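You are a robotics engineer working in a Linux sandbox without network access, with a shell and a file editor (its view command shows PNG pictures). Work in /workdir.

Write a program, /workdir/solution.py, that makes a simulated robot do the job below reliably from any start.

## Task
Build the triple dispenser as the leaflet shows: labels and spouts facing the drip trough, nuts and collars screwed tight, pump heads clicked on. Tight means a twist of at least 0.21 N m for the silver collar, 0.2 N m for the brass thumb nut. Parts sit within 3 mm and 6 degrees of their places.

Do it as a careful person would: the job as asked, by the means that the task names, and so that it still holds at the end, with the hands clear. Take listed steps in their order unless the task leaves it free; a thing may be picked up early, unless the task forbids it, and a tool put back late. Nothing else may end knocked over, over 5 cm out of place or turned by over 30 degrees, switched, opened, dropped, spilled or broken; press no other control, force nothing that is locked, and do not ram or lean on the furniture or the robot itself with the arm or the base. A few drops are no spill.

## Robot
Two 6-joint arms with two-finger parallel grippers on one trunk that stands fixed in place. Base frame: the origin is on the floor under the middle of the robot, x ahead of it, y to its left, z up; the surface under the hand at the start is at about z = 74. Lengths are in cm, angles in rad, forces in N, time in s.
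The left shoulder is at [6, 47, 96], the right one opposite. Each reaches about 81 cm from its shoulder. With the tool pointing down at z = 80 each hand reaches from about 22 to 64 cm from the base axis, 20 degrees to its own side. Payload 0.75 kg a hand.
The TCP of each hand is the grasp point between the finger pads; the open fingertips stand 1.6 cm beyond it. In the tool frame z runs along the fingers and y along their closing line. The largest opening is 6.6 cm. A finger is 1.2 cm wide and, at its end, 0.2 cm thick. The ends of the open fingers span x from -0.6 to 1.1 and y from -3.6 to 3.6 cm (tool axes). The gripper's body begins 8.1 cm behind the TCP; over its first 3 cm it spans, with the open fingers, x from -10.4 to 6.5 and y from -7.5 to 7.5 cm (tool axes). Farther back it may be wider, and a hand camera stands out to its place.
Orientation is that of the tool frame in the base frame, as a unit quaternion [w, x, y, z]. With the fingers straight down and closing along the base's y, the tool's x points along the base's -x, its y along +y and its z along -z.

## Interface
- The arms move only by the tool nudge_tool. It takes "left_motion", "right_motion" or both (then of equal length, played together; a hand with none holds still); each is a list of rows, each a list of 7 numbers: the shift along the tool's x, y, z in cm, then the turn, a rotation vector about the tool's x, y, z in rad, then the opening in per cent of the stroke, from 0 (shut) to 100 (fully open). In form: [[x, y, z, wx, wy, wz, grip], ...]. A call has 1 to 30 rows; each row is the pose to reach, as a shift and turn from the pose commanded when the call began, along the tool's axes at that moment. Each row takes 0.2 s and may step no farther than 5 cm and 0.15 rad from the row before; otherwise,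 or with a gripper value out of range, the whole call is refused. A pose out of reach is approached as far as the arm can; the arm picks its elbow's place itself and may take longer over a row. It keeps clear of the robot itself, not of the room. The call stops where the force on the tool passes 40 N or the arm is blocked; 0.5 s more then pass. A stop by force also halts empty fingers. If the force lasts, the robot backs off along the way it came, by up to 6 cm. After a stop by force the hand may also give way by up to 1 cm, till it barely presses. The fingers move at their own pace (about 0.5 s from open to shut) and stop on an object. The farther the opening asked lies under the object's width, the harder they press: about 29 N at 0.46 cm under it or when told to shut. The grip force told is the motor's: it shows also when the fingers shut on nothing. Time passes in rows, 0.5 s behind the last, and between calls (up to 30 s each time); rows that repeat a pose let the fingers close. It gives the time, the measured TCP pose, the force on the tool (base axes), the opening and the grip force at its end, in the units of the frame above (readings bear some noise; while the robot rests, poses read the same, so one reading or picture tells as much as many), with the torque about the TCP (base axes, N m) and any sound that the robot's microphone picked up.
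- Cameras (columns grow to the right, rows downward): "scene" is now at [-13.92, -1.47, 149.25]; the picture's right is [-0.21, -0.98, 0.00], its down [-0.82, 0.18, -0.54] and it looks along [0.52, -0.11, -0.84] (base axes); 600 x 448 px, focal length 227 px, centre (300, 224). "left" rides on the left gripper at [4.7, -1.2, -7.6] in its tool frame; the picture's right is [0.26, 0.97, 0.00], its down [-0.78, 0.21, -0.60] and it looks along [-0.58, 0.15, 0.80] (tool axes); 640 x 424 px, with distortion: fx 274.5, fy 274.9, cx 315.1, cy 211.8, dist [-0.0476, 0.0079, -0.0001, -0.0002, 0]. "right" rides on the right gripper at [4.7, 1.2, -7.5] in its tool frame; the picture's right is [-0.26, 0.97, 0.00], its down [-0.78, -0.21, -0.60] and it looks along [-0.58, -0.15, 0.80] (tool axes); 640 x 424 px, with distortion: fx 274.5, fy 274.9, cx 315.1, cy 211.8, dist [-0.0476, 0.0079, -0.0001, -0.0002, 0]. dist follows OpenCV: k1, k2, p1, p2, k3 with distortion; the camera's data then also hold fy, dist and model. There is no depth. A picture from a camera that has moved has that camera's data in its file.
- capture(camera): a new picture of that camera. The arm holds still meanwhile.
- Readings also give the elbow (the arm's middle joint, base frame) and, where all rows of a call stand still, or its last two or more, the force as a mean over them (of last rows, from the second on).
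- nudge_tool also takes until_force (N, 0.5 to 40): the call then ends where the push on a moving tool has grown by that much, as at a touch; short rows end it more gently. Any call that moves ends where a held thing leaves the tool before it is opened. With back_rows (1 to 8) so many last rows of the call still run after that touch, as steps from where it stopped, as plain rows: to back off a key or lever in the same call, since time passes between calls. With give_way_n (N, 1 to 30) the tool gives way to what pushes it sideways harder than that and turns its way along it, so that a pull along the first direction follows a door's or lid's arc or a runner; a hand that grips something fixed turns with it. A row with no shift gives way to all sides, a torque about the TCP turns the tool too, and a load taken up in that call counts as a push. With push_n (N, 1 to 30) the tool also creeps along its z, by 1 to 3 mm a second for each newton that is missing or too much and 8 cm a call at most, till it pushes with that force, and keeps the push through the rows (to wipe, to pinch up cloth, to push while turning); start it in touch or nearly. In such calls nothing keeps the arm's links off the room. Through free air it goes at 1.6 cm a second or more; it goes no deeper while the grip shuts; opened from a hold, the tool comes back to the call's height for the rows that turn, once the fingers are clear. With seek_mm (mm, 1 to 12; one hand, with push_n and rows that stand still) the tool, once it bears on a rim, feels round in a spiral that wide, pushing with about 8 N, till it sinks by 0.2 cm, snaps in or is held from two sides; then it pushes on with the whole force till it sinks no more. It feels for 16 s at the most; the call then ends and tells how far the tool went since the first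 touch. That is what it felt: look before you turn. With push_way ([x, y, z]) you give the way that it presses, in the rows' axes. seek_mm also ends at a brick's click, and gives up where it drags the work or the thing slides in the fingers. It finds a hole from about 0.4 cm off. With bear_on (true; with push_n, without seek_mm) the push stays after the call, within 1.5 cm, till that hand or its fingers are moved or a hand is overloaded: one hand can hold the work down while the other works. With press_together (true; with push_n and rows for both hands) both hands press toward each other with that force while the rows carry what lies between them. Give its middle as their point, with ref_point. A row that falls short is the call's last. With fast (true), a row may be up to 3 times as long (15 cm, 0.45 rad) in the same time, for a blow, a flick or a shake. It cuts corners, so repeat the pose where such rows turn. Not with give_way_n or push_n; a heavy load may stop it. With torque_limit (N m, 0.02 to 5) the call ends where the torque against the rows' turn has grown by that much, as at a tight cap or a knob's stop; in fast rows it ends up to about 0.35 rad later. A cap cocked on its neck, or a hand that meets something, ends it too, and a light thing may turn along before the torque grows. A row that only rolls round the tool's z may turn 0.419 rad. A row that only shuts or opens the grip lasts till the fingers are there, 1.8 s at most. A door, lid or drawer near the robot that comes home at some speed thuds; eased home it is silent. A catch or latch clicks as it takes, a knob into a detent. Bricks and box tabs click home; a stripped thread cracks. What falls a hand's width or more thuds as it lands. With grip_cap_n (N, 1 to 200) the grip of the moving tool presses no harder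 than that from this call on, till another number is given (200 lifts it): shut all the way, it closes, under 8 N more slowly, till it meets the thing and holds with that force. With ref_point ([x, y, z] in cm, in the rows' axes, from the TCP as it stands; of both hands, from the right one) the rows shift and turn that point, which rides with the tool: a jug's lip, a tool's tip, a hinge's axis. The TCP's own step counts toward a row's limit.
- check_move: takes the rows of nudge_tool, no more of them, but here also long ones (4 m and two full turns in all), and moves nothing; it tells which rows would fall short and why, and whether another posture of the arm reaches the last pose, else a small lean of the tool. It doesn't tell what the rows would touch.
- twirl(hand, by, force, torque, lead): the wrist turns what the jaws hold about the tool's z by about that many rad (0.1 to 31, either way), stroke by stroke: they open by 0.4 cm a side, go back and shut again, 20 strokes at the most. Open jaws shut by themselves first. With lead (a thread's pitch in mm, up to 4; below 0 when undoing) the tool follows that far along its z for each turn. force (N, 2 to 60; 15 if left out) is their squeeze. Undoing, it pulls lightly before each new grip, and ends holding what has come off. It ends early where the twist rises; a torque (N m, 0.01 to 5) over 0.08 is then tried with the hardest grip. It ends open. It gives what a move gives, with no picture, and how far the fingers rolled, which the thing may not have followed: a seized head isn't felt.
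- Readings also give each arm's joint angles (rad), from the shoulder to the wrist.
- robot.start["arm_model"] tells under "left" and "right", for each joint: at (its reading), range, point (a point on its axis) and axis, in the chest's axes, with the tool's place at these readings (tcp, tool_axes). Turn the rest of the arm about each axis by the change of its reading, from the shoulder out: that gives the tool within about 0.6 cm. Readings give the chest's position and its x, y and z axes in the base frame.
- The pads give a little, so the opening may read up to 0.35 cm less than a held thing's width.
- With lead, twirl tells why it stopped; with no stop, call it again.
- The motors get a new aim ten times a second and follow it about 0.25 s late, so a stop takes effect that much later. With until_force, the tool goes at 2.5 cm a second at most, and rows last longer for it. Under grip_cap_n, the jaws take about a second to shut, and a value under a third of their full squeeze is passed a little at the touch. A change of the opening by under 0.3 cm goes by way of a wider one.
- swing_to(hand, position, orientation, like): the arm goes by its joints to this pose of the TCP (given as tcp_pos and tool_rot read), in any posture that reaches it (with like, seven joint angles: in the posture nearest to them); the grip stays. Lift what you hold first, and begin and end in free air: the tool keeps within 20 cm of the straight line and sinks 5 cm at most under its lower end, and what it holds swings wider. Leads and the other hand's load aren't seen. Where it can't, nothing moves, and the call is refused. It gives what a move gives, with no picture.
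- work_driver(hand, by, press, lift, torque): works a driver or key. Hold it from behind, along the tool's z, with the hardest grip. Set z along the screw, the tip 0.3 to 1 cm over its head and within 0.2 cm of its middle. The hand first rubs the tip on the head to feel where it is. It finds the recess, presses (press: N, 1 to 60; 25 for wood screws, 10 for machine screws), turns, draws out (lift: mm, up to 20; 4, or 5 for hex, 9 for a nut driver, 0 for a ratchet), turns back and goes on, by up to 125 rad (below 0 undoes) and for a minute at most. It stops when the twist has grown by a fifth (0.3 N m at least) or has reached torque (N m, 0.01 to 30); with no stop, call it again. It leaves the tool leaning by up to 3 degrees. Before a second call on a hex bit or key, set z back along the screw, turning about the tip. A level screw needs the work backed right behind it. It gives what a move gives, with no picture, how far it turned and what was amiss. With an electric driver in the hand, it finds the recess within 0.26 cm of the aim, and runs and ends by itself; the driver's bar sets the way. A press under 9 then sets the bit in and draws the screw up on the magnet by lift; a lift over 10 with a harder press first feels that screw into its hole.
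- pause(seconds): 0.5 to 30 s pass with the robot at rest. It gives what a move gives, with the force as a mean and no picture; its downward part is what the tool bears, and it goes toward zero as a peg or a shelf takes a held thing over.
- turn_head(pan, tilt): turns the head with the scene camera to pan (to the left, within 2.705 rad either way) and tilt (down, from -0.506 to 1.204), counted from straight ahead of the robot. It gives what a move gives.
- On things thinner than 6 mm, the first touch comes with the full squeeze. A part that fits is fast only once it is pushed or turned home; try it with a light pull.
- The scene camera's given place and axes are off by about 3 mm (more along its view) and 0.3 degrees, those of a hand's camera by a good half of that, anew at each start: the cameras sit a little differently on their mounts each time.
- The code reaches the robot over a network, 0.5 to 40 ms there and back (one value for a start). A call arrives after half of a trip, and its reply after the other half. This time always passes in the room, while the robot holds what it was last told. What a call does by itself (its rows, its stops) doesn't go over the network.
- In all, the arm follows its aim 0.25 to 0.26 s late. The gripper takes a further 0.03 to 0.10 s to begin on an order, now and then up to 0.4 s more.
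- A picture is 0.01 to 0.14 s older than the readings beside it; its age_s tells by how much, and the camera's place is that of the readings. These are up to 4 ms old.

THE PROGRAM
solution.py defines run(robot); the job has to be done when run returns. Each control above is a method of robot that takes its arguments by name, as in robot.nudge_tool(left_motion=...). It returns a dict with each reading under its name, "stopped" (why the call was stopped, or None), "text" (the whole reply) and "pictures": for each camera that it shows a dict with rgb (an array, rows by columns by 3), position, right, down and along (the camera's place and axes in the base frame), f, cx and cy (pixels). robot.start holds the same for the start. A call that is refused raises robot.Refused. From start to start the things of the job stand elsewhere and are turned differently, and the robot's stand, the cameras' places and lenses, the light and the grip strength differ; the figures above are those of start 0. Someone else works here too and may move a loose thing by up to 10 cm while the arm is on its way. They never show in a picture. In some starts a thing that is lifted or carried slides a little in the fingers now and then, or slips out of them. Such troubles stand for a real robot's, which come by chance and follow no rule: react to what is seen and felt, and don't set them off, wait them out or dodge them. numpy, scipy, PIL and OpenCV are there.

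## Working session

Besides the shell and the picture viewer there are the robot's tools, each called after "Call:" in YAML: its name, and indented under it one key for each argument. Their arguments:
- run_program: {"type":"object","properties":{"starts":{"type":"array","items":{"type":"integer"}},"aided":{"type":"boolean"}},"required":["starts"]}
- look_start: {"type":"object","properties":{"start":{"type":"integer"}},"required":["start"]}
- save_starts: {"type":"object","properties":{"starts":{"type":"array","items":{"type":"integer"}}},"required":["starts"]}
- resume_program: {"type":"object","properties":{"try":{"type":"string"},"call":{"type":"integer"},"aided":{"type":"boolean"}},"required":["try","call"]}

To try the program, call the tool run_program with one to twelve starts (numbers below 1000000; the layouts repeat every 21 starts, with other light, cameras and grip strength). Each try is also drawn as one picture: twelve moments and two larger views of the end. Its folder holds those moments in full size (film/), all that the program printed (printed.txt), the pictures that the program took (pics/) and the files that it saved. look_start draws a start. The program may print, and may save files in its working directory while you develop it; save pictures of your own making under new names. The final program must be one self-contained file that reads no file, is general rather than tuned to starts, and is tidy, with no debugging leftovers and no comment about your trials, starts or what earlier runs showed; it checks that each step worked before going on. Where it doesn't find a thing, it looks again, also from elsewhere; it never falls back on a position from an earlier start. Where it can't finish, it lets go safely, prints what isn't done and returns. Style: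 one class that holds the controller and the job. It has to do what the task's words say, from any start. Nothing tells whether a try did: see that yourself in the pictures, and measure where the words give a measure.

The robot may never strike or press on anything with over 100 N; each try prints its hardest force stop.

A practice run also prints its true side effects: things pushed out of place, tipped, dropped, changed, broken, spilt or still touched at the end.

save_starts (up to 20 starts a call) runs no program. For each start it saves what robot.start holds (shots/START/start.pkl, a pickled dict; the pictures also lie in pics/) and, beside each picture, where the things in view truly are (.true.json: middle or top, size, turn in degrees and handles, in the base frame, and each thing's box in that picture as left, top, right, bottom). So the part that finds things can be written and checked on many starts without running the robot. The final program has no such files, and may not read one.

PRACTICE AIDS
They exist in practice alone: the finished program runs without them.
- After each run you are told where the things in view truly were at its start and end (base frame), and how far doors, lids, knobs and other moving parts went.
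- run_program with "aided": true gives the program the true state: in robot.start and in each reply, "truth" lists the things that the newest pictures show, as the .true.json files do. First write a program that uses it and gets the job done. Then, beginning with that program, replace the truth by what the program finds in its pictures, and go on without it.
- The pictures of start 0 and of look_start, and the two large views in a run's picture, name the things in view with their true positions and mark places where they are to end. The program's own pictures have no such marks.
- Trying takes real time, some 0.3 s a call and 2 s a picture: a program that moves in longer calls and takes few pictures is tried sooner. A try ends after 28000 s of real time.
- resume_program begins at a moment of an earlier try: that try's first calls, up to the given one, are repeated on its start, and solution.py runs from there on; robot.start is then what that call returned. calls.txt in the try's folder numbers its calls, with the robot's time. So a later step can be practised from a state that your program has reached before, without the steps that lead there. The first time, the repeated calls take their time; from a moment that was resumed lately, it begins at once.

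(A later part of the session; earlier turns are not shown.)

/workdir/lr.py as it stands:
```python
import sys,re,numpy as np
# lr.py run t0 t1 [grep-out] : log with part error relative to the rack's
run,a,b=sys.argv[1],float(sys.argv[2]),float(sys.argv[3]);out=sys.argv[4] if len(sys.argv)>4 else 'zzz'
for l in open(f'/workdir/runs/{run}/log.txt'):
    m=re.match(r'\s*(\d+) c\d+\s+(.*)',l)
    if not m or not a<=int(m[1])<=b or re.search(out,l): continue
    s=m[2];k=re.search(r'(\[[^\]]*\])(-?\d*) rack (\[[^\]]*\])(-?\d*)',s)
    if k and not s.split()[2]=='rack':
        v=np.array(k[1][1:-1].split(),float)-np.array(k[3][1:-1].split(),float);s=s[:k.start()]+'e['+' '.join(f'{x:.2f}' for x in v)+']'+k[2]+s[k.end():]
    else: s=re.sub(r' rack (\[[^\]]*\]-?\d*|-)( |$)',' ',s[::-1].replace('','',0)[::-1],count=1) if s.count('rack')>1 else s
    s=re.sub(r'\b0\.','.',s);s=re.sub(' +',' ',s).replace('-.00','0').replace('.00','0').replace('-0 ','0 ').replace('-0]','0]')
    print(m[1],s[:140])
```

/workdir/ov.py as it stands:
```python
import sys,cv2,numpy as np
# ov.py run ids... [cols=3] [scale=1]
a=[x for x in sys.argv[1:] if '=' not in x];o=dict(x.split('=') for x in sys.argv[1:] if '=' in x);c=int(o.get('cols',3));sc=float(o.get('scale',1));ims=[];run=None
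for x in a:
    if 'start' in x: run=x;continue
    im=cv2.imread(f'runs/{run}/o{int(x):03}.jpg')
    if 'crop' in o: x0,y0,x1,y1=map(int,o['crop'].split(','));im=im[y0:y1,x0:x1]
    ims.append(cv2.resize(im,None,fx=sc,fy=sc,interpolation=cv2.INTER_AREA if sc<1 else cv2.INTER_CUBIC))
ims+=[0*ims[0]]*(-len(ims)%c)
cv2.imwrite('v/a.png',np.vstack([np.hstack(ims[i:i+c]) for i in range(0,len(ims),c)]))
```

```bash
cd /workdir && cat src/g_find.py exp/g1.py; cat exp/dev.py | head -150
```

```text
# ------------------------------------------------------------------ finding things

CELL = 0.35
SURE = {"conditioner": 0.08, "head": 0.26, "nut": 0.25, "trough": 0.25, "bar": 0.27, "grid": 0.2, "collar": 0.19}
WHOLE_TABLE = (16, 84, -66, 66)


def table_outline(view):
    """The corners of the table top, from a view of all of it."""
    image = (painted("table", view.tint) > 0.5).astype(np.uint8) * view.free
    count, labels = cv2.connectedComponents(cv2.morphologyEx(image, cv2.MORPH_OPEN, np.ones((3, 3))))
    top = labels == 1 + np.bincount(labels.ravel(), minlength=count + 1)[1:].argmax()
    spots, boxes = view.on_level(np.argwhere(top)[::3, ::-1], TABLE)[:, :2], []
    for yaw in np.radians(np.arange(-15, 15.1, 0.5)):
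        rot = turn((0, 0, yaw))[:2, :2]
        (x0, y0), (x1, y1) = np.percentile(spots @ rot, (1, 99), axis=0) + [[-0.9], [0.9]]
        boxes.append(((x1 - x0) * (y1 - y0), np.array([(x0, y0), (x1, y0), (x1, y1), (x0, y1)]) @ rot.T))
    return min(boxes, key=lambda box: box[0])[1]


def stencil(kind, rest, levels):
    """The cuts through a resting shape at some levels, less a band around them, on the search grid."""
    half = int((np.linalg.norm(apply(rest, kind.shape.corners)[..., :2], axis=-1).max() + 1.5) / CELL)
    x, y = np.meshgrid(*[np.arange(-half, half + 1) * CELL] * 2, indexing="ij")
    cuts = [kind.shape.distance(apply(inv(rest), np.c_[x.ravel(), y.ravel(), np.full(x.size, level)])) for level in levels]
    inside = np.min(cuts, 0).reshape(x.shape) < 0.03
    away = ndimage.distance_transform_edt(~inside) * CELL
    band = (away > 0.4) & (away < 1.3)
    return (inside / max(inside.sum(), 1) - band / band.sum()).astype(np.float32)


class Search:
    """Looks for kinds of things in several views at once, leaving out what is known."""

    def __init__(self, world, views, area=WHOLE_TABLE, without=()):
        self.world, self.views = world, views
        self.x, self.y = np.meshgrid(np.arange(area[0], area[1], CELL), np.arange(area[2], area[3], CELL), indexing="ij")
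        self.roofs = [np.zeros(view.free.shape, np.float32) for view in views]
        self.known = []
        self.inside = world.from_edge(np.stack([self.x, self.y], -1))
        self.reached = np.hypot(self.x - SHOULDER["left"][0], np.abs(self.y) - SHOULDER["left"][1]) < 77
        for part in world.parts:
            if part not in without:
                self.leave_out(part.shape, world.place(part))

    def leave_out(self, shape, T):
        self.known.append((shape, T))
        for view, roof in zip(self.views, self.roofs):
            own = np.zeros_like(roof)
            for corners in sorted(apply(T, shape.corners), key=lambda c: c[:, 2].max()):
                view.cover(own, corners, float(corners[:, 2].max()), 1)
            np.maximum(roof, own, out=roof)

    def paint_map(self, paint, level):
        """How much of a paint the views show at each cell of a level over the table."""
        size = self.x.shape[::-1]
        few = [cv2.resize(axis, (size[0] // 8 + 2, size[1] // 8 + 2), interpolation=cv2.INTER_LINEAR) for axis in (self.x, self.y)]
        cells = np.c_[few[0].ravel(), few[1].ravel(), np.full(few[0].size, TABLE + level)]
        total, weight = np.zeros(self.x.shape, np.float32), np.float32(0.05)
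        for view, roof in zip(self.views, self.roofs):
            local = apply(inv(view.T), cells)
            sharp = np.minimum(view.focal[0] / np.maximum(local[:, 2], 1) / 8, 1.5) * (local[:, 2] > 2)
            pixels, sharp = (cv2.resize(values.astype(np.float32).reshape(few[0].shape + (-1,)), size)
                             for values in (view.pixels(local), sharp))
            clear = sharp * view.sample(view.free, pixels) * (view.sample(roof, pixels) < TABLE + level - 0.6)
            total, weight = total + clear * painted(paint, view.sample(view.tint, pixels)), weight + clear
        return (total / weight).astype(np.float32)

    def candidates(self, kind, rest, count):
        """The likeliest poses by colour alone, and the step between the turns that were tried."""
        if rest[2, 2] > 0.9:
            levels, stencils = kind.levels, [stencil(kind, rest, [level]) for level in kind.levels]
        else:
            levels, stencils = apply(rest, kind.shape.middle)[2:], [stencil(kind, rest, np.arange(0.1, 5, 0.2))]
        maps = [self.paint_map(kind.paint, level) * (self.inside > (0.5 if rest[2, 2] > 0.9 else 2.5)) for level in levels]
        first, last = kind.turns if abs(rest[2, 2]) > 0.9 else (0, 2 * np.pi)
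        step = np.clip(3.5 / (len(stencils[0]) * CELL), 0.1, 0.26)
        best, yaws = np.full(self.x.shape, -1, np.float32), np.zeros(self.x.shape)
        for yaw in np.arange(first, last + 0.01, step):
            score = 0
            for image, cut in zip(maps, stencils):
                spin = cv2.getRotationMatrix2D((len(cut) // 2,) * 2, np.degrees(yaw), 1)
                score = score + cv2.filter2D(image, -1, cv2.warpAffine(cut, spin, cut.shape), borderType=cv2.BORDER_CONSTANT)
            yaws[score > best] = yaw
            best = np.maximum(best, score)
        best = best / len(levels) * (self.inside > 1.2) * (self.reached | (not kind.grips))
        peaks = np.argwhere((best == ndimage.maximum_filter(best, 9)) & (best > 0.08))
        peaks = sorted(map(tuple, peaks), key=lambda p: -best[p])[:count]
        return [(best[p], standing(self.x[p], self.y[p], yaws[p]) @ rest) for p in peaks], step

    def confirm(self, kind, T, twist):
        """The edge contrast that the best views show for a thing near T, and where they show it."""
        seen = [outline(view, kind.shape, T)[3].sum() * view.focal[0] / norm(T[:3, 3] - view.T[:3, 3]) for view in self.views]
        scores, steps, weights = [], [], []
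        for k in np.argsort(seen)[::-1][:4]:
            view = self.views[k]
            if seen[k] > 0.2 * max(seen):
                edges = outline(view, kind.shape, T, self.known)
                score, at = slide(view, kind, T, 1.0, twist, edges)
                scores.append(score)
                steps.append(gap(T, at))
                weights.append(edges[3].sum() * view.focal[0] / norm(T[:3, 3] - view.T[:3, 3]) + 1e-6)
        if not scores:
            return 0.0, T
        return np.average(scores, weights=weights), stepped(T, np.average(steps, 0, weights * (np.array(scores) + 0.01) ** 4))

    def likelier(self, kind, one, another):
        """Whether the edges that only one pose would show are clearer than those that only another would."""
        total = 0.0
        for view in self.views:
            poses = [slide(view, kind, T, 0.5, 0.05, outline(view, kind.shape, T, self.known))[1] for T in (one, another)]
            edges = [outline(view, kind.shape, T, self.known) for T in poses]
            for sign, (_, pixels, normals, _), rival in zip((1, -1), edges, edges[::-1]):
                only = cdist(pixels, rival[1]).min(1, initial=99) > 0.2 * view.focal[0] / norm(one[:3, 3] - view.T[:3, 3])
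                total += sign * (view.nearest_edges(pixels[only], normals[only], 1.5)[1] - 0.6).sum() if only.any() else 0
        return total > 0

    def find(self, kind, count=1, rests=(np.eye(4),)):
        """Likely (score, pose) of a kind in any of the rests, best first; a score over 1 is that of a thing that is there."""
        scored, chosen, middle = [], [], kind.shape.middle
        for rest in rests:
            candidates, step = self.candidates(kind, rest, count + 3)
            for colour, T in candidates:
                if colour >= 0.35 * candidates[min(count, len(candidates)) - 1][0]:
                    doubts = kind.doubts if abs(rest[2, 2]) > 0.9 else (0, 180)
                    ways = [stepped(T, np.r_[0, 0, 0, 0, 0, np.radians(yaw)], apply(T, middle)) for yaw in doubts]
                    edge, T = max((self.confirm(kind, way, step) for way in ways), key=lambda c: c[0])
                    scored.append((np.sqrt(colour) * edge ** 2 / SURE.get(kind.name, 0.17), T))
        for score, T in sorted(scored, key=lambda c: -c[0]):
            rival = next((entry for entry in chosen if norm((apply(T, middle) - apply(entry[1], middle))[:2]) < 2), None)
            if rival is None:
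                chosen.append([score, T])
            elif score > 0.6 * rival[0] and T[2, :3] @ rival[1][2, :3] < 0.95 and self.likelier(kind, T, rival[1]):
                rival[1] = T
        return chosen
class G(Dev):
    def spoil(s,part,vec,lift=0):
        W=s.world;now=part.kind.fall_of(W.place(part));s.mark(f'spoil {part.name} {vec} {lift}')
        holds=[h for h in holds_of(part.kind,CARRYING,now)];source=s.source(part)
        spots=roomy_spots(W,part);poses=[sp@part.shape.tilted(vec) for sp in spots]
        if lift:
            hold=best_hold(holds,[source])[1]
            if part.parent is None: part.local=source.best(hold)[1]
            s.grasp(part,hold,source);h=hold.hand
            def cost(T):
                X=shifted(T,UP*lift)@inv(part.local);c=strain(h,X,59)+strain(h,shifted(X,4*UP),59)
                return c if c==np.inf else c+10*max(.5-np.min(Room(W,h).clearance([X],4.)),0)+.1*abs(abs(T[1,3])-25)
            T=min(poses,key=cost);s.say('cost',cost(T),f1(T[:3,3]))
            s.travel(h,shifted(T,UP*(lift+1.5))@inv(part.local));s.follow(h,[shifted(T,UP*lift)@inv(part.local)],.5)
            part.dropped=True;s.lose(part);s.set_grip(h,6.6 if lift>8 else part.grip.loose);s.follow(h,[W.tool(h)@pose(-3*UP)],.3);s.rise(h,3)
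        else:
            goal=Station(W,part,poses);hold=best_hold(holds,[source,goal])[1]
            if hold is None: raise Trouble('no spoil')
            if part.parent is None: part.local=source.best(hold)[1]
            s.grasp(part,hold,source);s.set_down(part,[goal.best(hold)[1]]);part.dropped=True;s.lose(part)
    def onward(s,part,tilt):
        fall=part.kind.fall_of(s.world.place(part))
        if fall is None or fall.tilt!=90: return
        old,fall.onward=fall.onward,(tilt,)
        try:
            for _ in range(2):
                s.right(part);s.seek(part)
                if part.kind.fall_of(s.world.place(part)) is not fall: break
        finally: fall.onward=old
    def regain(s,part,T,parent,views):
        super().regain(part,T,parent,views);s.overlay(views[-1],'regain '+part.name);f=part.kind.fall_of(T);s.short.append(f'={f.tilt if f else 0}')
    def trial(s,name,steps):
        W=s.world
        def ease_of(p): return best_hold([h for h in holds_of(p.kind) if h.pitch>=35 or steps[0][1]],[s.source(p)])[0]
        part=min(W.named(name),key=ease_of);s.short.append('\n'+name.upper())
        try:
            if ease_of(part)==np.inf and name!='pump': s.persist(s.put_by,part)
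            for vec,lift in steps:
                try:
                    if lift is None: s.onward(part,vec)
                    else: s.spoil(part,vec,lift);s.seek(part)
                except Trouble as e:
                    s.say('SPOIL',e);s.recover(e)
                    while s.lost: s.seek(s.lost[0])
            s.persist(lambda:None)
            if name=='pump': s.persist(s.fit,part,part.seat)
            s.short.append('OK')
        except Exception as e:
            s.say(traceback.format_exc());s.short.append(f'FAIL {e}');s.lost=[]
            if part.parent is None: W.put(part,standing(*W.place(part)[:2,3]))
            for h in HANDS: s.empty(h)
    def go(s):
        n=int(re.findall(r'start(\d+)',os.getcwd())[-1]) if 'start' in os.getcwd() else -1
        s.find_parts();W=s.world;s.stand_at=W.place(W.named('stand')[0]);s.say('cwd',os.getcwd())
        for name,steps in JOBS[n]:
            if name=='pump':
                s.persist(s.shove,s.rack,s.rack_home());s.fill('shampoo',[Seat(s.rack,(0,ROW,POCKET),[PLATE-POCKET])])
                for p in W.named('pump'): p.seat=Seat(W.named('shampoo')[0],(0,0,BOTTLE-FLANGE),[FLANGE,2.55])
            s.trial(name,steps)
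        for h in HANDS: s.park(h)
X=lambda a:(a,0,0)
JOBS={14:[('pump',[(X(84),0)])],
      1:[('collar',[(X(90),0),(180,None)]),('nut',[(X(30),12)])],
      3:[('trough',[(X(78),3.6),(147,None)]),('trough',[((30,10,0),12)])],
      6:[('grid',[(X(90),0),(X(180),7)]),('grid',[((35,10,0),12)])],
      4:[('head',[((20,20,0),12)]),('sleeve',[((15,10,0),9)]),('collar',[(X(40),12)]),('nut',[(X(10),14)])],
      5:[('shampoo',[((15,10,0),9)]),('grid',[((20,-25,0),14)]),('head',[((-30,10,0),14)])]}
def run(robot):
    b=G(robot);guarded(b,b.go)
import resource,pickle,time,os,traceback,re
NAME={'dispenser rack':'rack','shampoo bottle':'shampoo','white pump':'pump','conditioner bottle':'conditioner','body wash bottle':'body wash','spacer sleeve':'sleeve','lock bar':'bar','drip trough':'trough','drip grid':'grid','silver collar':'collar','black pump head':'head','brass thumb nut':'nut'}
cv2.setNumThreads(1)
def f1(v,n=1): return '['+' '.join(f'{x:.{n}f}' for x in np.ravel(v))+']'
def all_grips(k): return [*k.grips,*(g for f in k.falls for g in f.grips)]
class Spy:
    def __init__(s,robot,owner): s.r=robot;s.o=owner;s.start=robot.start;s.n=0;s.clock=0;s.truth=None;s.Refused=robot.Refused;s.seen=set()
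    def __getattr__(s,k):
        f=getattr(s.r,k)
        def g(**a):
            s.n+=1;r=f(**a);s.clock=r.get('clock',s.clock);s.truth=r.get('truth',s.truth) if k=='capture' else s.truth;s.reply=r
            t=r.get('text','');h='left' if 'left_motion' in a else 'right'
            snd=[l for l in t.splitlines() if l.startswith('heard')]
            opt={x:y for x,y in a.items() if 'motion' not in x}
            if k=='nudge_tool' and (r.get('stopped') or snd or 'torque_limit' in a or 'seek_mm' in a):
                st=r.get('stopped') or '';key=re.sub(r'[\d.]+','',st)
                if key in s.seen: st=re.sub(r'stopped in row (\d+) \(\w+ hand\): (.{0,18}).*',r'r\1 \2',st)
                s.seen.add(key)
                s.o.say('     !',*[f'{x[:3]}={y}' for x,y in opt.items()],f"/{len(a[h+'_motion'])}",st,*snd,'F',f1(r[h+'_ft_force'],0),f"M{r[h+'_wrist_torque'][2]:.2f}")
            elif k!='nudge_tool' and (r.get('stopped') or snd): s.o.say('     !',k,r.get('stopped'),*snd)
            for l in t.splitlines():
                key=re.sub(r'[\d.-]+','',l)[:40]
                if not l.startswith(('left_','right_','chest','head','clock','stopped in','heard')) and key not in s.seen and k!='capture': s.seen.add(key);s.o.say('  NEW',k,l[:200])
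            if k=='twirl' or a.get('seek_mm'): s.o.say('  TEXT',[l for l in t.splitlines() if not l.startswith(('left_','right_','chest','head','clock'))])
            return r
        return g
class Dev(Builder):
    def __init__(s,robot):
        s.f=open('log.txt','w');s.plays=[];s.k=0;s.step='';s.short=[];s.shots=[]
        super().__init__(robot);s.robot=Spy(robot,s)
    def say(s,*a): print(f'{s.robot.clock:5.0f} c{s.robot.n}',*a,file=s.f,flush=True)
    def state(s):
        W=s.world;ix=lambda p:W.parts.index(p) if isinstance(p,Part) else p
        return dict(mean=W.mean,cov=W.cov,table=W.table,parts=[(p.name,p.slot,ix(p.parent),p.local,p.faces,p.fitted,p.grip and all_grips(p.kind).index(p.grip)) for p in W.parts],aim=s.aim,grip=s.grip,learned=s.learned,rd={h:vars(r) for h,r in W.readings.items()},n=s.robot.n,lost=[ix(p) for p in s.lost])
    def play(s,hand,aims,**o):
        a0,q0=s.aim[hand],s.joints(hand);r=super().play(hand,aims,**o);h=s.world.load(hand)
        s.plays.append(dict(adrift=hand in s.adrift,h=hand,n=s.robot.n,t=s.robot.clock,a0=joints_for(hand,a0),q0=q0,aims=[joints_for(hand,T) for T in aims],q=s.joints(hand),stop=r['stopped'],load=h and h.name,step=s.step,f=s.world.readings[hand].force,o=o,fn=[x.name for x in traceback.extract_stack()[-8:-1]]));return r
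    def mark(s,name):
        pickle.dump(s.plays,open('plays.pkl','wb'))
        pickle.dump(s.state(),open(f'state{s.robot.n}.pkl','wb'));s.say('==',name)
    def true_of(s,p):
        T=s.world.place(p);c=[]
        for t in s.robot.truth or []:
            if NAME.get(t['name'])==p.name:
                X=standing(*t['centre'][:2],np.radians(t['yaw']),t['foot_top_z'][0])@pose((0,1.7*(p.name=='head'),0));c.append((norm(gap(T,X)[:3]),X))
        c=[x for x in c if x[0]<4 or len(s.world.named(p.name))==1]
        return min(c,key=lambda a:a[0])[1] if c else None
    def err(s,p):
        X=s.true_of(p)
        if X is None: return '-'
        T=s.world.place(p);return f1((T-X)[:3,3],2)+(f'{np.degrees(wrap(yaw_of(T)-yaw_of(X),2*np.pi/p.kind.alike)):.0f}' if p.kind.alike else '')
    def capture(s,camera):
        r=s.robot.capture(camera=camera);s.k+=1;s.pic=r['pictures'][camera]
        if os.path.exists('/workdir/KEEP'): pickle.dump(dict(h=camera,pic={**s.pic,'rgb':cv2.imencode('.png',s.pic['rgb'])[1]},truth=r.get('truth'),state=s.state()),open(f'shot{s.k}.pkl','wb'))
        s.listen(r);return s.world.view(s.pic,camera)
    def overlay(s,v,text):
        W=s.world;im=np.ascontiguousarray(v.rgb[...,::-1])
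        for p in W.parts:
            px=outline(v,p.shape,W.place(p))[1]
            if len(px): px=outline(v,p.shape,W.place(p),W.blockers(v,p))[1]
            for x,y in px.round().astype(int): im[y,x]=(0,255,0) if p.parent in HANDS else (0,0,255)
        cv2.putText(im,f'{s.k} {text}',(4,418),0,.6,(0,255,255),2);cv2.imwrite(f'o{s.k:03}.jpg',im,[1,92])
    def look(s,hand,part=None):
        ok=super().look(hand,part);W=s.world;h=W.load(hand) or W.load(other(hand));p=h or part;seat=getattr(s,'seat',None)
        s.say(f'   #{s.k}',hand[0],'' if ok else 'NOT SEEN',p and p.name,p and s.err(p),*(['rack',s.err(s.rack)] if s.robot.truth else []),*([s.off(h,seat)] if h and seat else []),*([f'h {s.height(s.thing,seat):.2f}'] if s.step.startswith('screw') else []))
        s.overlay(s.view,f'{s.step}');return ok
    def grasp(s,part,hold,source,*a):
        s.seat=None;s.step='grasp '+part.name;s.say('grasp',part.name,hold.hand,hold.pitch,all_grips(part.kind).index(hold.grip),f'{hold.cost:.1f}',f1(s.world.place(part)[:3,3]));super().grasp(part,hold,source,*a);s.say('  in',f1(apply(part.local,part.grip.spot),2))
    def set_grip(s,hand,w,*a):
        r=super().set_grip(hand,w,*a)
        if w==0: s.say('  width',r,s.robot.reply[hand+'_gripper_force'])
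        return r
    def set_down(s,part,poses): s.step='down '+part.name;super().set_down(part,poses);s.say('down',part.name,f1(s.world.place(part)[:3,3]));s.short.append('>'+part.name[:2])
    def off(s,part,seat): T=s.world.place(part);g=gap(s.goal_for(part,s.seat_of(seat))@part.local,T);return f1(g[:3],2)+f1(np.degrees(g[3:]))
    def insert(s,part,seat): s.seat=seat;s.step='insert '+part.name;super().insert(part,seat)
    def screw(s,part,seat): s.seat=seat;s.thing=part;s.step='screw '+part.name;s.mark(s.step);super().screw(part,seat)
    def roll(s,hand,to,*a,**o):
        q=s.joints(hand)[5];T=s.world.tool(hand);r=super().roll(hand,to,*a,**o)
        if o: s.say(f'  rolled {s.joints(hand)[5]-q:.2f} sum {s.thing.turned+s.joints(hand)[5]-q:.1f} in',f1(apply(inv(T),s.world.place(s.thing)[:3,3]),2),'>',f1(apply(inv(s.world.tool(hand)),s.world.place(s.thing)[:3,3]),2),'w',s.world.readings[hand].width)
        return r
    def anchor(s,hand): super().anchor(hand);s.anchors=getattr(s,'anchors',0)+1
    def relax(s,hand): s.F=s.world.readings[hand].force;super().relax(hand)
    def lower(s,part,T,height,*a,**o):
        r=super().lower(part,T,height,*a,**o);F=s.world.readings[part.parent].force;s.say(f'  lower {height:.2f}',s.off(part,s.seat) if s.seat else f'{s.world.place(part)[2,3]-T[2,3]:.2f}','F',f1(F,0),*(['TOUCH',f1(s.F,0)] if r else []));return r
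    def wiggle(s,part,seat,*a): super().wiggle(part,seat,*a);s.say('  wiggle',*a,s.off(part,seat));s.short.append('~')
    def peck(s,part,seat,*a): r=super().peck(part,seat,*a);s.say('  peck',r);s.short.append('^');return r
    def click(s,part,seat): s.say('press',part.name);s.short.append('!');super().click(part,seat)
    def align(s,part,seat,*a): s.say('aim',f1(seat.local[:3,3]-seat.spot,2),f'{np.degrees(yaw_of(seat.local)):.1f}');super().align(part,seat,*a)
    def seek(s,part,*a): s.mark('seek '+part.name);s.short.append('seek:'+part.name);super().seek(part,*a);s.say('  found',f1(s.world.place(part)[:3,3]),s.err(part))
    def right(s,part): s.mark('right '+part.name);s.short.append('right:'+part.name);super().right(part)
    def sightings(s,part,*a):
        r=super().sightings(part,*a);s.say(f'  #{s.k} sightings',*[f'{c:.2f}@{f1(apply(T,part.shape.middle)[:2])}t{np.degrees(np.arccos(np.clip(T[2,2],-1,1))):.0f}' for c,T in r[:3]]);return r
    def label_known(s,b): f=f1(b.faces);k=super().label_known(b);s.say('label',b.name,f,k);return k
    def watch(s,hand,*a): super().watch(hand,*a);s.watching or s.say('NO WITNESS')
    def recover(s,t): s.say('TROUBLE',t);s.short.append(f'<{t}>');super().recover(t)
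    def fit(s,part,seat): s.mark('fit '+part.name);super().fit(part,seat);s.short.append(part.name[0])
    def drag(s,p,lane): s.mark('drag to '+f1(lane[-1][:2,3]));super().drag(p,lane);s.say('dragged',f1(s.world.place(p)[:2,3]),f'{np.degrees(yaw_of(s.world.place(p))):.0f}');s.short.append('D')
    def assemble(s):
        s.mark('assemble');pickle.dump([(p.name,s.world.place(p),p.faces) for p in s.world.parts]+[('table',s.world.table,0)],open('world.pkl','wb'));super().assemble()
def guarded(b,f):
    t=time.time()
    try: f()
    except Trouble as e: b.short.append(f'FAIL {e}');b.say('FAIL',e)
    except Exception: b.short.append(traceback.format_exc()[-500:]);b.say(traceback.format_exc())
    b.mark('end');print(*b.short,f'| anchors {b.anchors} real {time.time()-t:.0f} cpu {time.process_time():.0f} MB {resource.getrusage(0).ru_maxrss//1024}')
def run(robot):
    b=Dev(robot);guarded(b,b.work)
```

```bash
cd /workdir && python3 lr.py 021_start4 40 150 2>&1 | cut -c1-200 | head -50; cat crop.py | head -30; cat src/c_parts.py
```

```text
41 cwd /workdir/runs/021_start4
41 == spoil head (20, 20, 0) 12
41 grasp head right 0 0 .0 [33.5 -16.6 74.0]
59 #14 r head e[-.21 -.10 -.01]0
61 #15 r head e[-.23 -.11 -.01]0
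65 width 2.21 32.8
66 in [.24 0 .65]
66 cost .6563953966195848 [44.7 -30.8 74.6]
71 ! gri=200 /3 heard: thud F [0 0 1] M00
75 == seek head
82 #17 sightings .96@[38.7 -40.0]t90 .69@[36.3 -39.2]t0
90 #19 sightings 1.47@[38.4 -39.1]t90 .61@[35.4 -40.9]t90
90 found [38.4 -38.1 75.2] [1.83 -.71 1.99]154
90 == right head
90 grasp head right 14 6 .7 [38.4 -38.1 75.2]
101 #20 r head e[1.62 -.69 1.97]168
103 #21 r head e[1.60 -.67 1.96]168
108 width 1.77 33.0
109 TROUBLE the head was not caught
111 == right head
111 grasp head right 14 6 .7 [38.5 -38.2 75.2]
117 #22 r NOT SEEN head e[1.29 -2.50 1.96]-147
117 TROUBLE the head is not where it should be
118 == seek head
126 #24 sightings 1.06@[37.0 -38.0]t0 .22@[54.8 -34.9]t0 .21@[34.5 -36.0]t0
126 found [36.9 -37.9 74.0] [.06 -2.33 .80]-93
126 == spoil sleeve (15, 10, 0) 9
126 grasp sleeve left 0 0 .0 [46.2 34.4 74.0]
130 #25 l sleeve e[-.07 .09 -.02]
132 #26 l sleeve e[-.07 .09 -.02]
136 width 2.1 33.0
138 in [.28 0 .24]
138 cost .8596923140989443 [60.1 30.7 74.3]
145 ! gri=200 /3 heard: thud F [-5 1 0] M0.05
149 == seek sleeve
from devlib import *
# crop.py size half run:k:x,y,z ...   (raw crops around a base point; suffix ! draws the overlay)
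size,half=int(sys.argv[1]),float(sys.argv[2]);ims=[]
for a in sys.argv[3:]:
    run,k,c=a.rstrip('!').split(':');b,h,pic,D=shot(run,int(k));W=b.world;v=W.view(pic,h);c=np.array(c.split(','),float)
    x,y=v.project(c)[0];r=int(half*v.focal[0]/norm(c-v.T[:3,3]))
    im=overlay(W,v,1) if a.endswith('!') else np.ascontiguousarray(pic['rgb'][...,::-1])
    im=cv2.resize(cv2.getRectSubPix(im,(2*r,2*r),(float(x),float(y))),(size,size),interpolation=cv2.INTER_CUBIC)
    cv2.putText(im,f'{run[4:]}#{k}',(3,14),0,.5,(0,0,255),1);ims.append(im)
n=max(1,1280//size);ims+=[0*ims[0]]*(-len(ims)%min(n,len(ims)))
cv2.imwrite('v/a.png',np.vstack([np.hstack(ims[i:i+n]) for i in range(0,len(ims),n)]))


# ------------------------------------------------------------------ the parts

# The rack's frame has x along the row of bottles and the trough on its -y side.
PLATE, POCKET, ROW, GUTTER, PITCH, ROD, ROD_TOP = 2.1, 0.75, 2.24, -3.46, 7.0, 12.8, 12.5
BOTTLE, SLEEVE, BAR, NUT, COLLAR, FLANGE, PUMP = 12.6, 8.6, 0.5, 1.3, 1.8, 9.55, 12.9
STAND, HOLES = 10.6, (-5.5, 0.0, 5.5)
OPEN, TIP, PAD = 6.62, 1.58, 0.28
SLIDING, CARRYING, FITTING = range(3)
ALONG, ACROSS = (0, 180), (90, 270)


def rack_shape():
    shape = Shape().filler(-14.8, 14.8, -6.25, 6.25, 0, POCKET)
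    for y0, y1 in ((-6.25, GUTTER - 1.92), (GUTTER + 1.92, ROW - 2.71), (ROW + 2.71, 6.25)):
        shape.filler(-14.8, 14.8, y0, y1, 0, PLATE)
    for side in (-1, 1):
        shape.filler(*sorted((side * 2.71, side * 4.29)), -1.6, 6.25, 0, PLATE)
        shape.filler(*sorted((side * 9.71, side * 14.8)), -1.6, 6.25, 0, PLATE)
        shape.filler(*sorted((side * 10.12, side * 14.8)), -6.25, 0, 0, PLATE)
        shape.round(side * ROD, ROW, 0.39, PLATE, ROD_TOP, top=0.3, foot=0)
    shape.rim(0, 0, 14.8, 6.25, 0, PLATE).rim(0, 0, 14.8, 6.25, 0, 0.22, 0.5)
    for x, y, a, b in [(0, GUTTER, 10.12, 1.92)] + [(k * PITCH, ROW, 2.71, 2.71) for k in (-1, 0, 1)]:
        shape.rim(x, y, a, b, 0, PLATE, 0.7).rim(x, y, a, b, 0, POCKET, 0.15)
    return shape


def trough_shape():
    shape = Shape().filler(-9.8, 9.8, -1.7, 1.7, 0, 0.28)
    for side in (-1, 1):
        shape.filler(-9.7, 9.7, *sorted((side * 1.52, side * 1.8)), 0.1, 2.55)
        shape.filler(*sorted((side * 9.72, side * 10)), -1.5, 1.5, 0.1, 2.55)
    shape.walls.append((0, 0, 10, 1.8, 0.4, 0, 2.6, 0.5))
    return shape.rim(0, 0, 10, 1.8, 0.4, 2.55).rim(0, 0, 10, 1.8, 0.4, 0.1, 0.5).rim(0, 0, 9.72, 1.52, 0.1, 2.55)


def grid_shape():
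    shape = Shape().solid(0, 0, 9.5, 1.4, 0, 1.85, 2.05, foot=0, wall=0).rim(0, 0, 9.45, 1.36, 0, 1.85, 0.8)
    for side in (-1, 1):
        shape.round(side * 3.5, 0, 0.66, 2.05, 3.4, foot=0.3).solid(side * 9.4, 0, 0.1, 1.4, 0, 0, 1.85, 0, 0.3, 0.5)
    for x in (k * PITCH + slot * 0.8 for k in (-1, 0, 1) for slot in range(-2, 3)):
        for edge, z in product((x - 0.24, x + 0.24), (1.85, 2.05)):
            shape.line((edge, -0.8, z), (edge, 0.8, z), 0.3, 0.5)
    return shape


def bottle_shape():
    shape = Shape().solid(0, 0, 2.6, 2.6, 0.6, 0.1, 8.7).solid(0, 0, 1.9, 1.9, 0.6, 8.7, 9.4, 0, 0, 0)
    return shape.round(0, 0, 1.22, 9.4, BOTTLE, foot=0, wall=0.5).ring(0, 0, 0.93, BOTTLE, 2)


def bar_shape():
    shape = Shape().solid(0, 0, 14.6, 2.15, 0, 0, BAR, foot=0.5, wall=0)
    for x, r in ((-ROD, 0.45), (-PITCH, 1.44), (0, 1.44), (PITCH, 1.44), (ROD, 0.45)):
        shape.ring(x, 0, r, BAR)
    return shape


def ring_shape(outer, hole, bore, height, side=1.0):
    return Shape().round(0, 0, outer, 0, height, foot=0.3, wall=side).ring(0, 0, hole, height).ring(0, 0, bore, 0)


def nut_shape():
    shape = Shape().round(0, 0, 1.3, 0.38, NUT, foot=0.5).round(0, 0, 0.78, 0, 0.38, top=0)
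    return shape.ring(0, 0, 0.41, NUT).ring(0, 0, 0.48, 0)


def pump_shape():
    shape = Shape().round(0, 0, 0.2, 0, 7, top=0, foot=0.5, wall=1.5).round(0, 0, 0.6, 7, FLANGE, top=0, foot=0, wall=0.5)
    shape.round(0, 0, 1.24, FLANGE, 9.73, foot=0.5, wall=0)
    return shape.round(0, 0, 0.68, 9.73, 11.1, foot=0.3).round(0, 0, 0.32, 11.1, PUMP, foot=0.3)


def head_shape():
    shape = Shape().round(0, 0, 1.2, 0, 2, foot=0.2, wall=0.5).ring(0, 0, 0.38, 0)
    return shape.solid(0, -2.7, 0.35, 1.7, 0, 1.3, 1.85, foot=0.5)


def stand_shape():
    shape = Shape().solid(0, 0, 8.5, 2, 0, 9.85, STAND, foot=0.5).solid(0, 0, 8.5, 3.5, 0, 0, 0.7, foot=0.5)
    return shape.filler(-8.5, -7.8, -2, 2, 0, 10).filler(7.8, 8.5, -2, 2, 0, 10)


def rest_shape():
    shape = Shape().filler(-10, 10, -0.7, 0.7, 0, 0.6)
    return shape.filler(-10.9, -9.5, -2.7, 2.7, 0, 1.4).filler(9.5, 10.9, -2.7, 2.7, 0, 1.4)


def leaflet_shape():
    shape = Shape().filler(-21.2, 21.2, 0, 6, 0, 1).line((-21.2, -0.1, 0.3), (21.2, -0.1, 0.3), pitch=1)
    for side in (-21.3, 21.3):
        shape.line((side, 0, 0.3), (side, 15.4, 26.3), pitch=1)
    for step in range(10):
        shape.filler(-21.2, 21.2, 1.54 * step, 1.54 * step + 2, 2.63 * step, 2.63 * step + 2.63)
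    return shape


class Grip:
    """Where the pads hold a part: a spot, the lowest level of the fingertips, the width, the closing lines.

    firm tells what the grip is good for: SLIDING the part, also CARRYING it, or also FITTING it.
    """

    def __init__(self, spot, floor, width, ways=(0,), spare=2.4, leans=(0,), cost=0.0, firm=FITTING, steepest=56):
        self.spot, self.room, self.width, self.ways = np.array(spot, float), spot[2] - floor, width, np.radians(ways)
        self.opening, self.loose, self.rest = min(width + spare, OPEN), width + 1.0, pose()
        self.leans, self.cost, self.firm, self.steepest = np.radians(leans), cost, firm, steepest

    def tool(self, way, pitch, lean=0.0):
        """The tool's pose in the part's frame."""
        rot = turn((0, 0, way - np.pi / 2)) @ turn((lean, 0, 0)) @ turn((0, pitch, 0)) @ DOWN
        depth = (self.room - 0.5 * abs(rot[2, 0])) / max(-rot[2, 2], 0.05)
        return inv(self.rest) @ pose(apply(self.rest, self.spot) - rot @ (PAD, 0, TIP - np.clip(depth, 0.1, 1.3)), rot)


class Fall:
    """How a fallen part lies, tilted by some degrees about an axis, and the tilts at which it may be let go.

    Its grips are given by a spot, how far the fingertips reach below that, the width and the closing lines.
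    """

    def __init__(self, tilt, onward, *grips, axis=(1, 0, 0)):
        self.tilt, self.onward, self.axis = tilt, onward, np.array(axis, float)
        self.grips = [Grip(spot, spot[2] - room, width, ways, 2.0, cost=0.5 * k, firm=CARRYING)
                      for k, (spot, room, width, ways) in enumerate(grips)]


class Kind:
    """A kind of thing: its shape and paint, the levels and turns at which it is sought, and its grips.

    alike tells how many turns about the upright look the same, 0 for a round thing; doubts are turns
    in degrees that colour alone does not tell apart; falls are the ways in which it may lie after a drop.
    """

    def __init__(self, name, shape, paint, levels, alike, grips=(), turns=None, doubts=(0,), falls=()):
        self.name, self.shape, self.paint, self.levels, self.alike, self.grips = name, shape, paint, levels, alike, grips
        self.turns, self.doubts, self.falls = turns or (0, 2 * np.pi / alike if alike else 0), doubts, falls
        self.length = np.abs(shape.corners[..., :2]).max()
        self.size = max(self.length, shape.middle[2])
        for fall in falls:
            fall.rest = shape.tilted(fall.axis * fall.tilt)
            for grip in fall.grips:
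                grip.rest = fall.rest

    def fall_of(self, T):
        """How a thing of this kind lies at the pose T; None if it stands."""
        return max(self.falls, key=lambda fall: fall.rest[2, :3] @ T[2, :3], default=None) if T[2, 2] < 0.9 else None


def bottle_kind(name, paint):
    neck = Grip((0, 0, 11.6), 10.5, 2.44, range(0, 360, 15))
    return Kind(name, bottle_shape(), paint, [4, 8, 11.5], 1, [neck], (0, np.pi / 2), (0, -30, 30),
                [Fall(90, (0,), *[((0, 0, z), 1.2, 5.2, ALONG) for z in (6.3, 3.5)])])


KINDS = {kind.name: kind for kind in (
    Kind("rack", rack_shape(), "black", [0.6], 1, [Grip((0, -1, 1.7), 1.0, 1.07, ACROSS, 1.8, (0, -8, 8))] + [
        Grip((x, 1.6, 1.7), 1.0, 1.58, ALONG, 1.8, (0, -8, 8), 1.5) for x in (-3.5, 3.5)], (0, np.pi), (0, 180)),
    Kind("leaflet", leaflet_shape(), "white", [0.5], 1, turns=(-2.0, -1.1)),
    Kind("stand", stand_shape(), "wood", [0.5, 10.3], 2, [Grip((x, 0, 10.2), 9.4, 4.0, ACROSS) for x in (0, -2.8, 2.8)]),
    Kind("rest", rest_shape(), "wood", [1.0], 2),
    bottle_kind("shampoo", "brown"), bottle_kind("conditioner", "white"), bottle_kind("body wash", "green"),
    Kind("bar", bar_shape(), "steel", [1.8], 2, [Grip((0, 0, 0.3), -0.5, 4.3, ACROSS, 1.6)] + [
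        grip for side in (-1, 1) for grip in (
            Grip((3.5 * side, 0, 0.3), -0.5, 4.3, ACROSS, 1.6, cost=0.6),
            Grip((3.5 * side, 0, 0.3), -0.25, 4.25, ALONG, 2.0, (0, -5, 5, -10, 10), 1.5, CARRYING, 35),
            Grip((13.3 * side, 0, 0.3), -0.5, 4.3, ACROSS, 1.4, (0, -6, 6, -12, 12), firm=SLIDING))]),
    Kind("trough", trough_shape(), "steel", [0.2], 2, [
        Grip((x, 0, 2.2), 1.5, 3.6, ACROSS, cost=abs(x) / 6) for x in (0, -3, 3)], falls=[
        Fall(90, (35, 45), *[((x, 1.5, 1.28), 0.9, 2.55, ACROSS) for x in (0, -3, 3)]),
        Fall(180, (123, -123), *[((x, 0, 0.4), 0.6, 3.6, ACROSS) for x in (0, -3, 3)])]),
    Kind("grid", grid_shape(), "steel", [2.0], 2, [
        Grip((x, 0, 2.9), 2.15, 1.32, range(0, 360, 15), 1.4) for x in (-3.5, 3.5)], falls=[
        Fall(tilt, (0, 15, 28), *[((x, 0, 2.9), 0.65, 1.32, ALONG) for x in (-3.5, 3.5)]) for tilt in (90, 119)] + [
        Fall(180, (135, -135), *[((x, 0, 1.95), 0.5, 2.8, ACROSS) for x in (0, -3, 3)])]),
    Kind("sleeve", ring_shape(1.07, 0.52, 0.52, SLEEVE, 0.5), "steel", [8.4], 0, [Grip((0, 0, 7.5), 6.3, 2.14)],
         falls=[Fall(90, (0,), *[((0, 0, z), 0.95, 2.14, ALONG) for z in (5.8, 7.5, 3.5)])]),
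    Kind("nut", nut_shape(), "brass", [0.8], 0, [Grip((0, 0, 0.8), 0.2, 2.6)],
         falls=[Fall(90, (0, 15), ((0, 0, 0.8), 0.65, 2.6, ALONG)), Fall(180, (90,), ((0, 0, 0.7), 0.55, 2.6, ALONG))]),
    Kind("collar", ring_shape(1.66, 0.74, 1.35, COLLAR), "steel", [1.2], 0, [Grip((0, 0, 1.2), 0.3, 3.32)],
         falls=[Fall(90, (0, 15), ((0, 0, 1.0), 0.8, 3.32, ALONG)), Fall(180, (90,), ((0, 0, 0.9), 0.75, 3.32, ALONG))]),
    Kind("head", head_shape(), "black", [1.6], 1, [
        Grip((0, 0, 1.3), 0.3, 2.4, [way + off for way in ALONG for off in (0, -15, 15, -30, 30)]),
        Grip((0, 0, 1.3), 0.3, 2.4, [way + off for way in ALONG for off in (-45, 45)], cost=1.5),
        Grip((0, 0, 1.3), 0.3, 2.4, [way + off for way in ALONG for off in (-55, 55)], 4.2, cost=3.0, firm=CARRYING),
        Grip((0, -1.6, 1.55), 0.5, 5.6, ACROSS, cost=5.0)], falls=[
        Fall(90, (0, 15, 33), ((0, -1.6, 1.55), 0.75, 5.6, ACROSS), ((0, 0, 1), 0.45, 2.0, ALONG), axis=(0, side, 0)) for side in (-1, 1)] + [
        Fall(180, (90, -90), ((0, -1.6, 1.45), 0.5, 5.6, ACROSS), ((0, 0, 0.7), 0.8, 2.4, ALONG), axis=(0, 1, 0))]),
    Kind("pump", pump_shape(), "white", [9.6], 0, [Grip((0, 0, 10.7), 9.85, 1.36, spare=0.9)],
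         falls=[Fall(84, (), ((0, 0, 10.6), 0.7, 1.36, ALONG))]),
)}
FURNITURE = ("rack", "stand", "rest", "leaflet")
BOTTLES = ("shampoo", "conditioner", "body wash")
STOCK = ({"stand": 1, "shampoo": 1, "body wash": 1, "trough": 1, "grid": 1, "bar": 1, "nut": 2},
         {"conditioner": 1, "head": 3, "sleeve": 2, "collar": 3})
NEEDED = {"trough": 1, "grid": 1, **dict.fromkeys(BOTTLES, 1), "sleeve": 2, "bar": 1, "nut": 2, "pump": 3, "collar": 3, "head": 3}
```

```bash
cd /workdir && rm -f v/a.png && python3 ov.py 021_start6 24 25 26 27 cols=2 scale=1.2
```

```text
[ WARN:0@0.019] global loadsave.cpp:275 findDecoder imread_('runs/021_start6/o024.jpg'): can't open/read file: check file path/integrity
Traceback (most recent call last):
  File "/workdir/ov.py", line 8, in <module>
    ims.append(cv2.resize(im,None,fx=sc,fy=sc,interpolation=cv2.INTER_AREA if sc<1 else cv2.INTER_CUBIC))
               ~~~~~~~~~~^^^^^^^^^^^^^^^^^^^^^^^^^^^^^^^^^^^^^^^^^^^^^^^^^^^^^^^^^^^^^^^^^^^^^^^^^^^^^^^
cv2.error: OpenCV(4.12.0) /io/opencv/modules/imgproc/src/resize.cpp:4208: error: (-215:Assertion failed) !ssize.empty() in function 'resize'
```

View /workdir/v/a.png

```text
The path /workdir/v/a.png does not exist. Please provide a valid path.
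```

```bash
cd /workdir && rm -f v/a.png && python3 crop.py 320 13 021_start6:24:44.9,-59,75 021_start6:25:44.9,-59,75 021_start6:26:44.9,-59,75 021_start6:27:44.9,-59,75! 021_start6:28:44.9,-59,75 021_start6:29:44.9,-59,75 021_start6:35:35,5,75 021_start6:36:35,5,75 && cp v/a.png v/b.png && python3 crop.py 320 5 021_start4:18:38.4,-39,75 021_start4:19:38.4,-39,75 021_start4:20:38.4,-39,75! 021_start4:21:38.4,-39,75! 021_start4:22:38.4,-39,75! 021_start4:23:38.4,-39,75 021_start4:24:38.4,-39,75 && python3 -c "
import cv2,numpy as np
a=cv2.imread('v/b.png');b=cv2.imread('v/a.png');cv2.imwrite('v/a.png',np.vstack([a,b]))"
```

```text
(no output)
```

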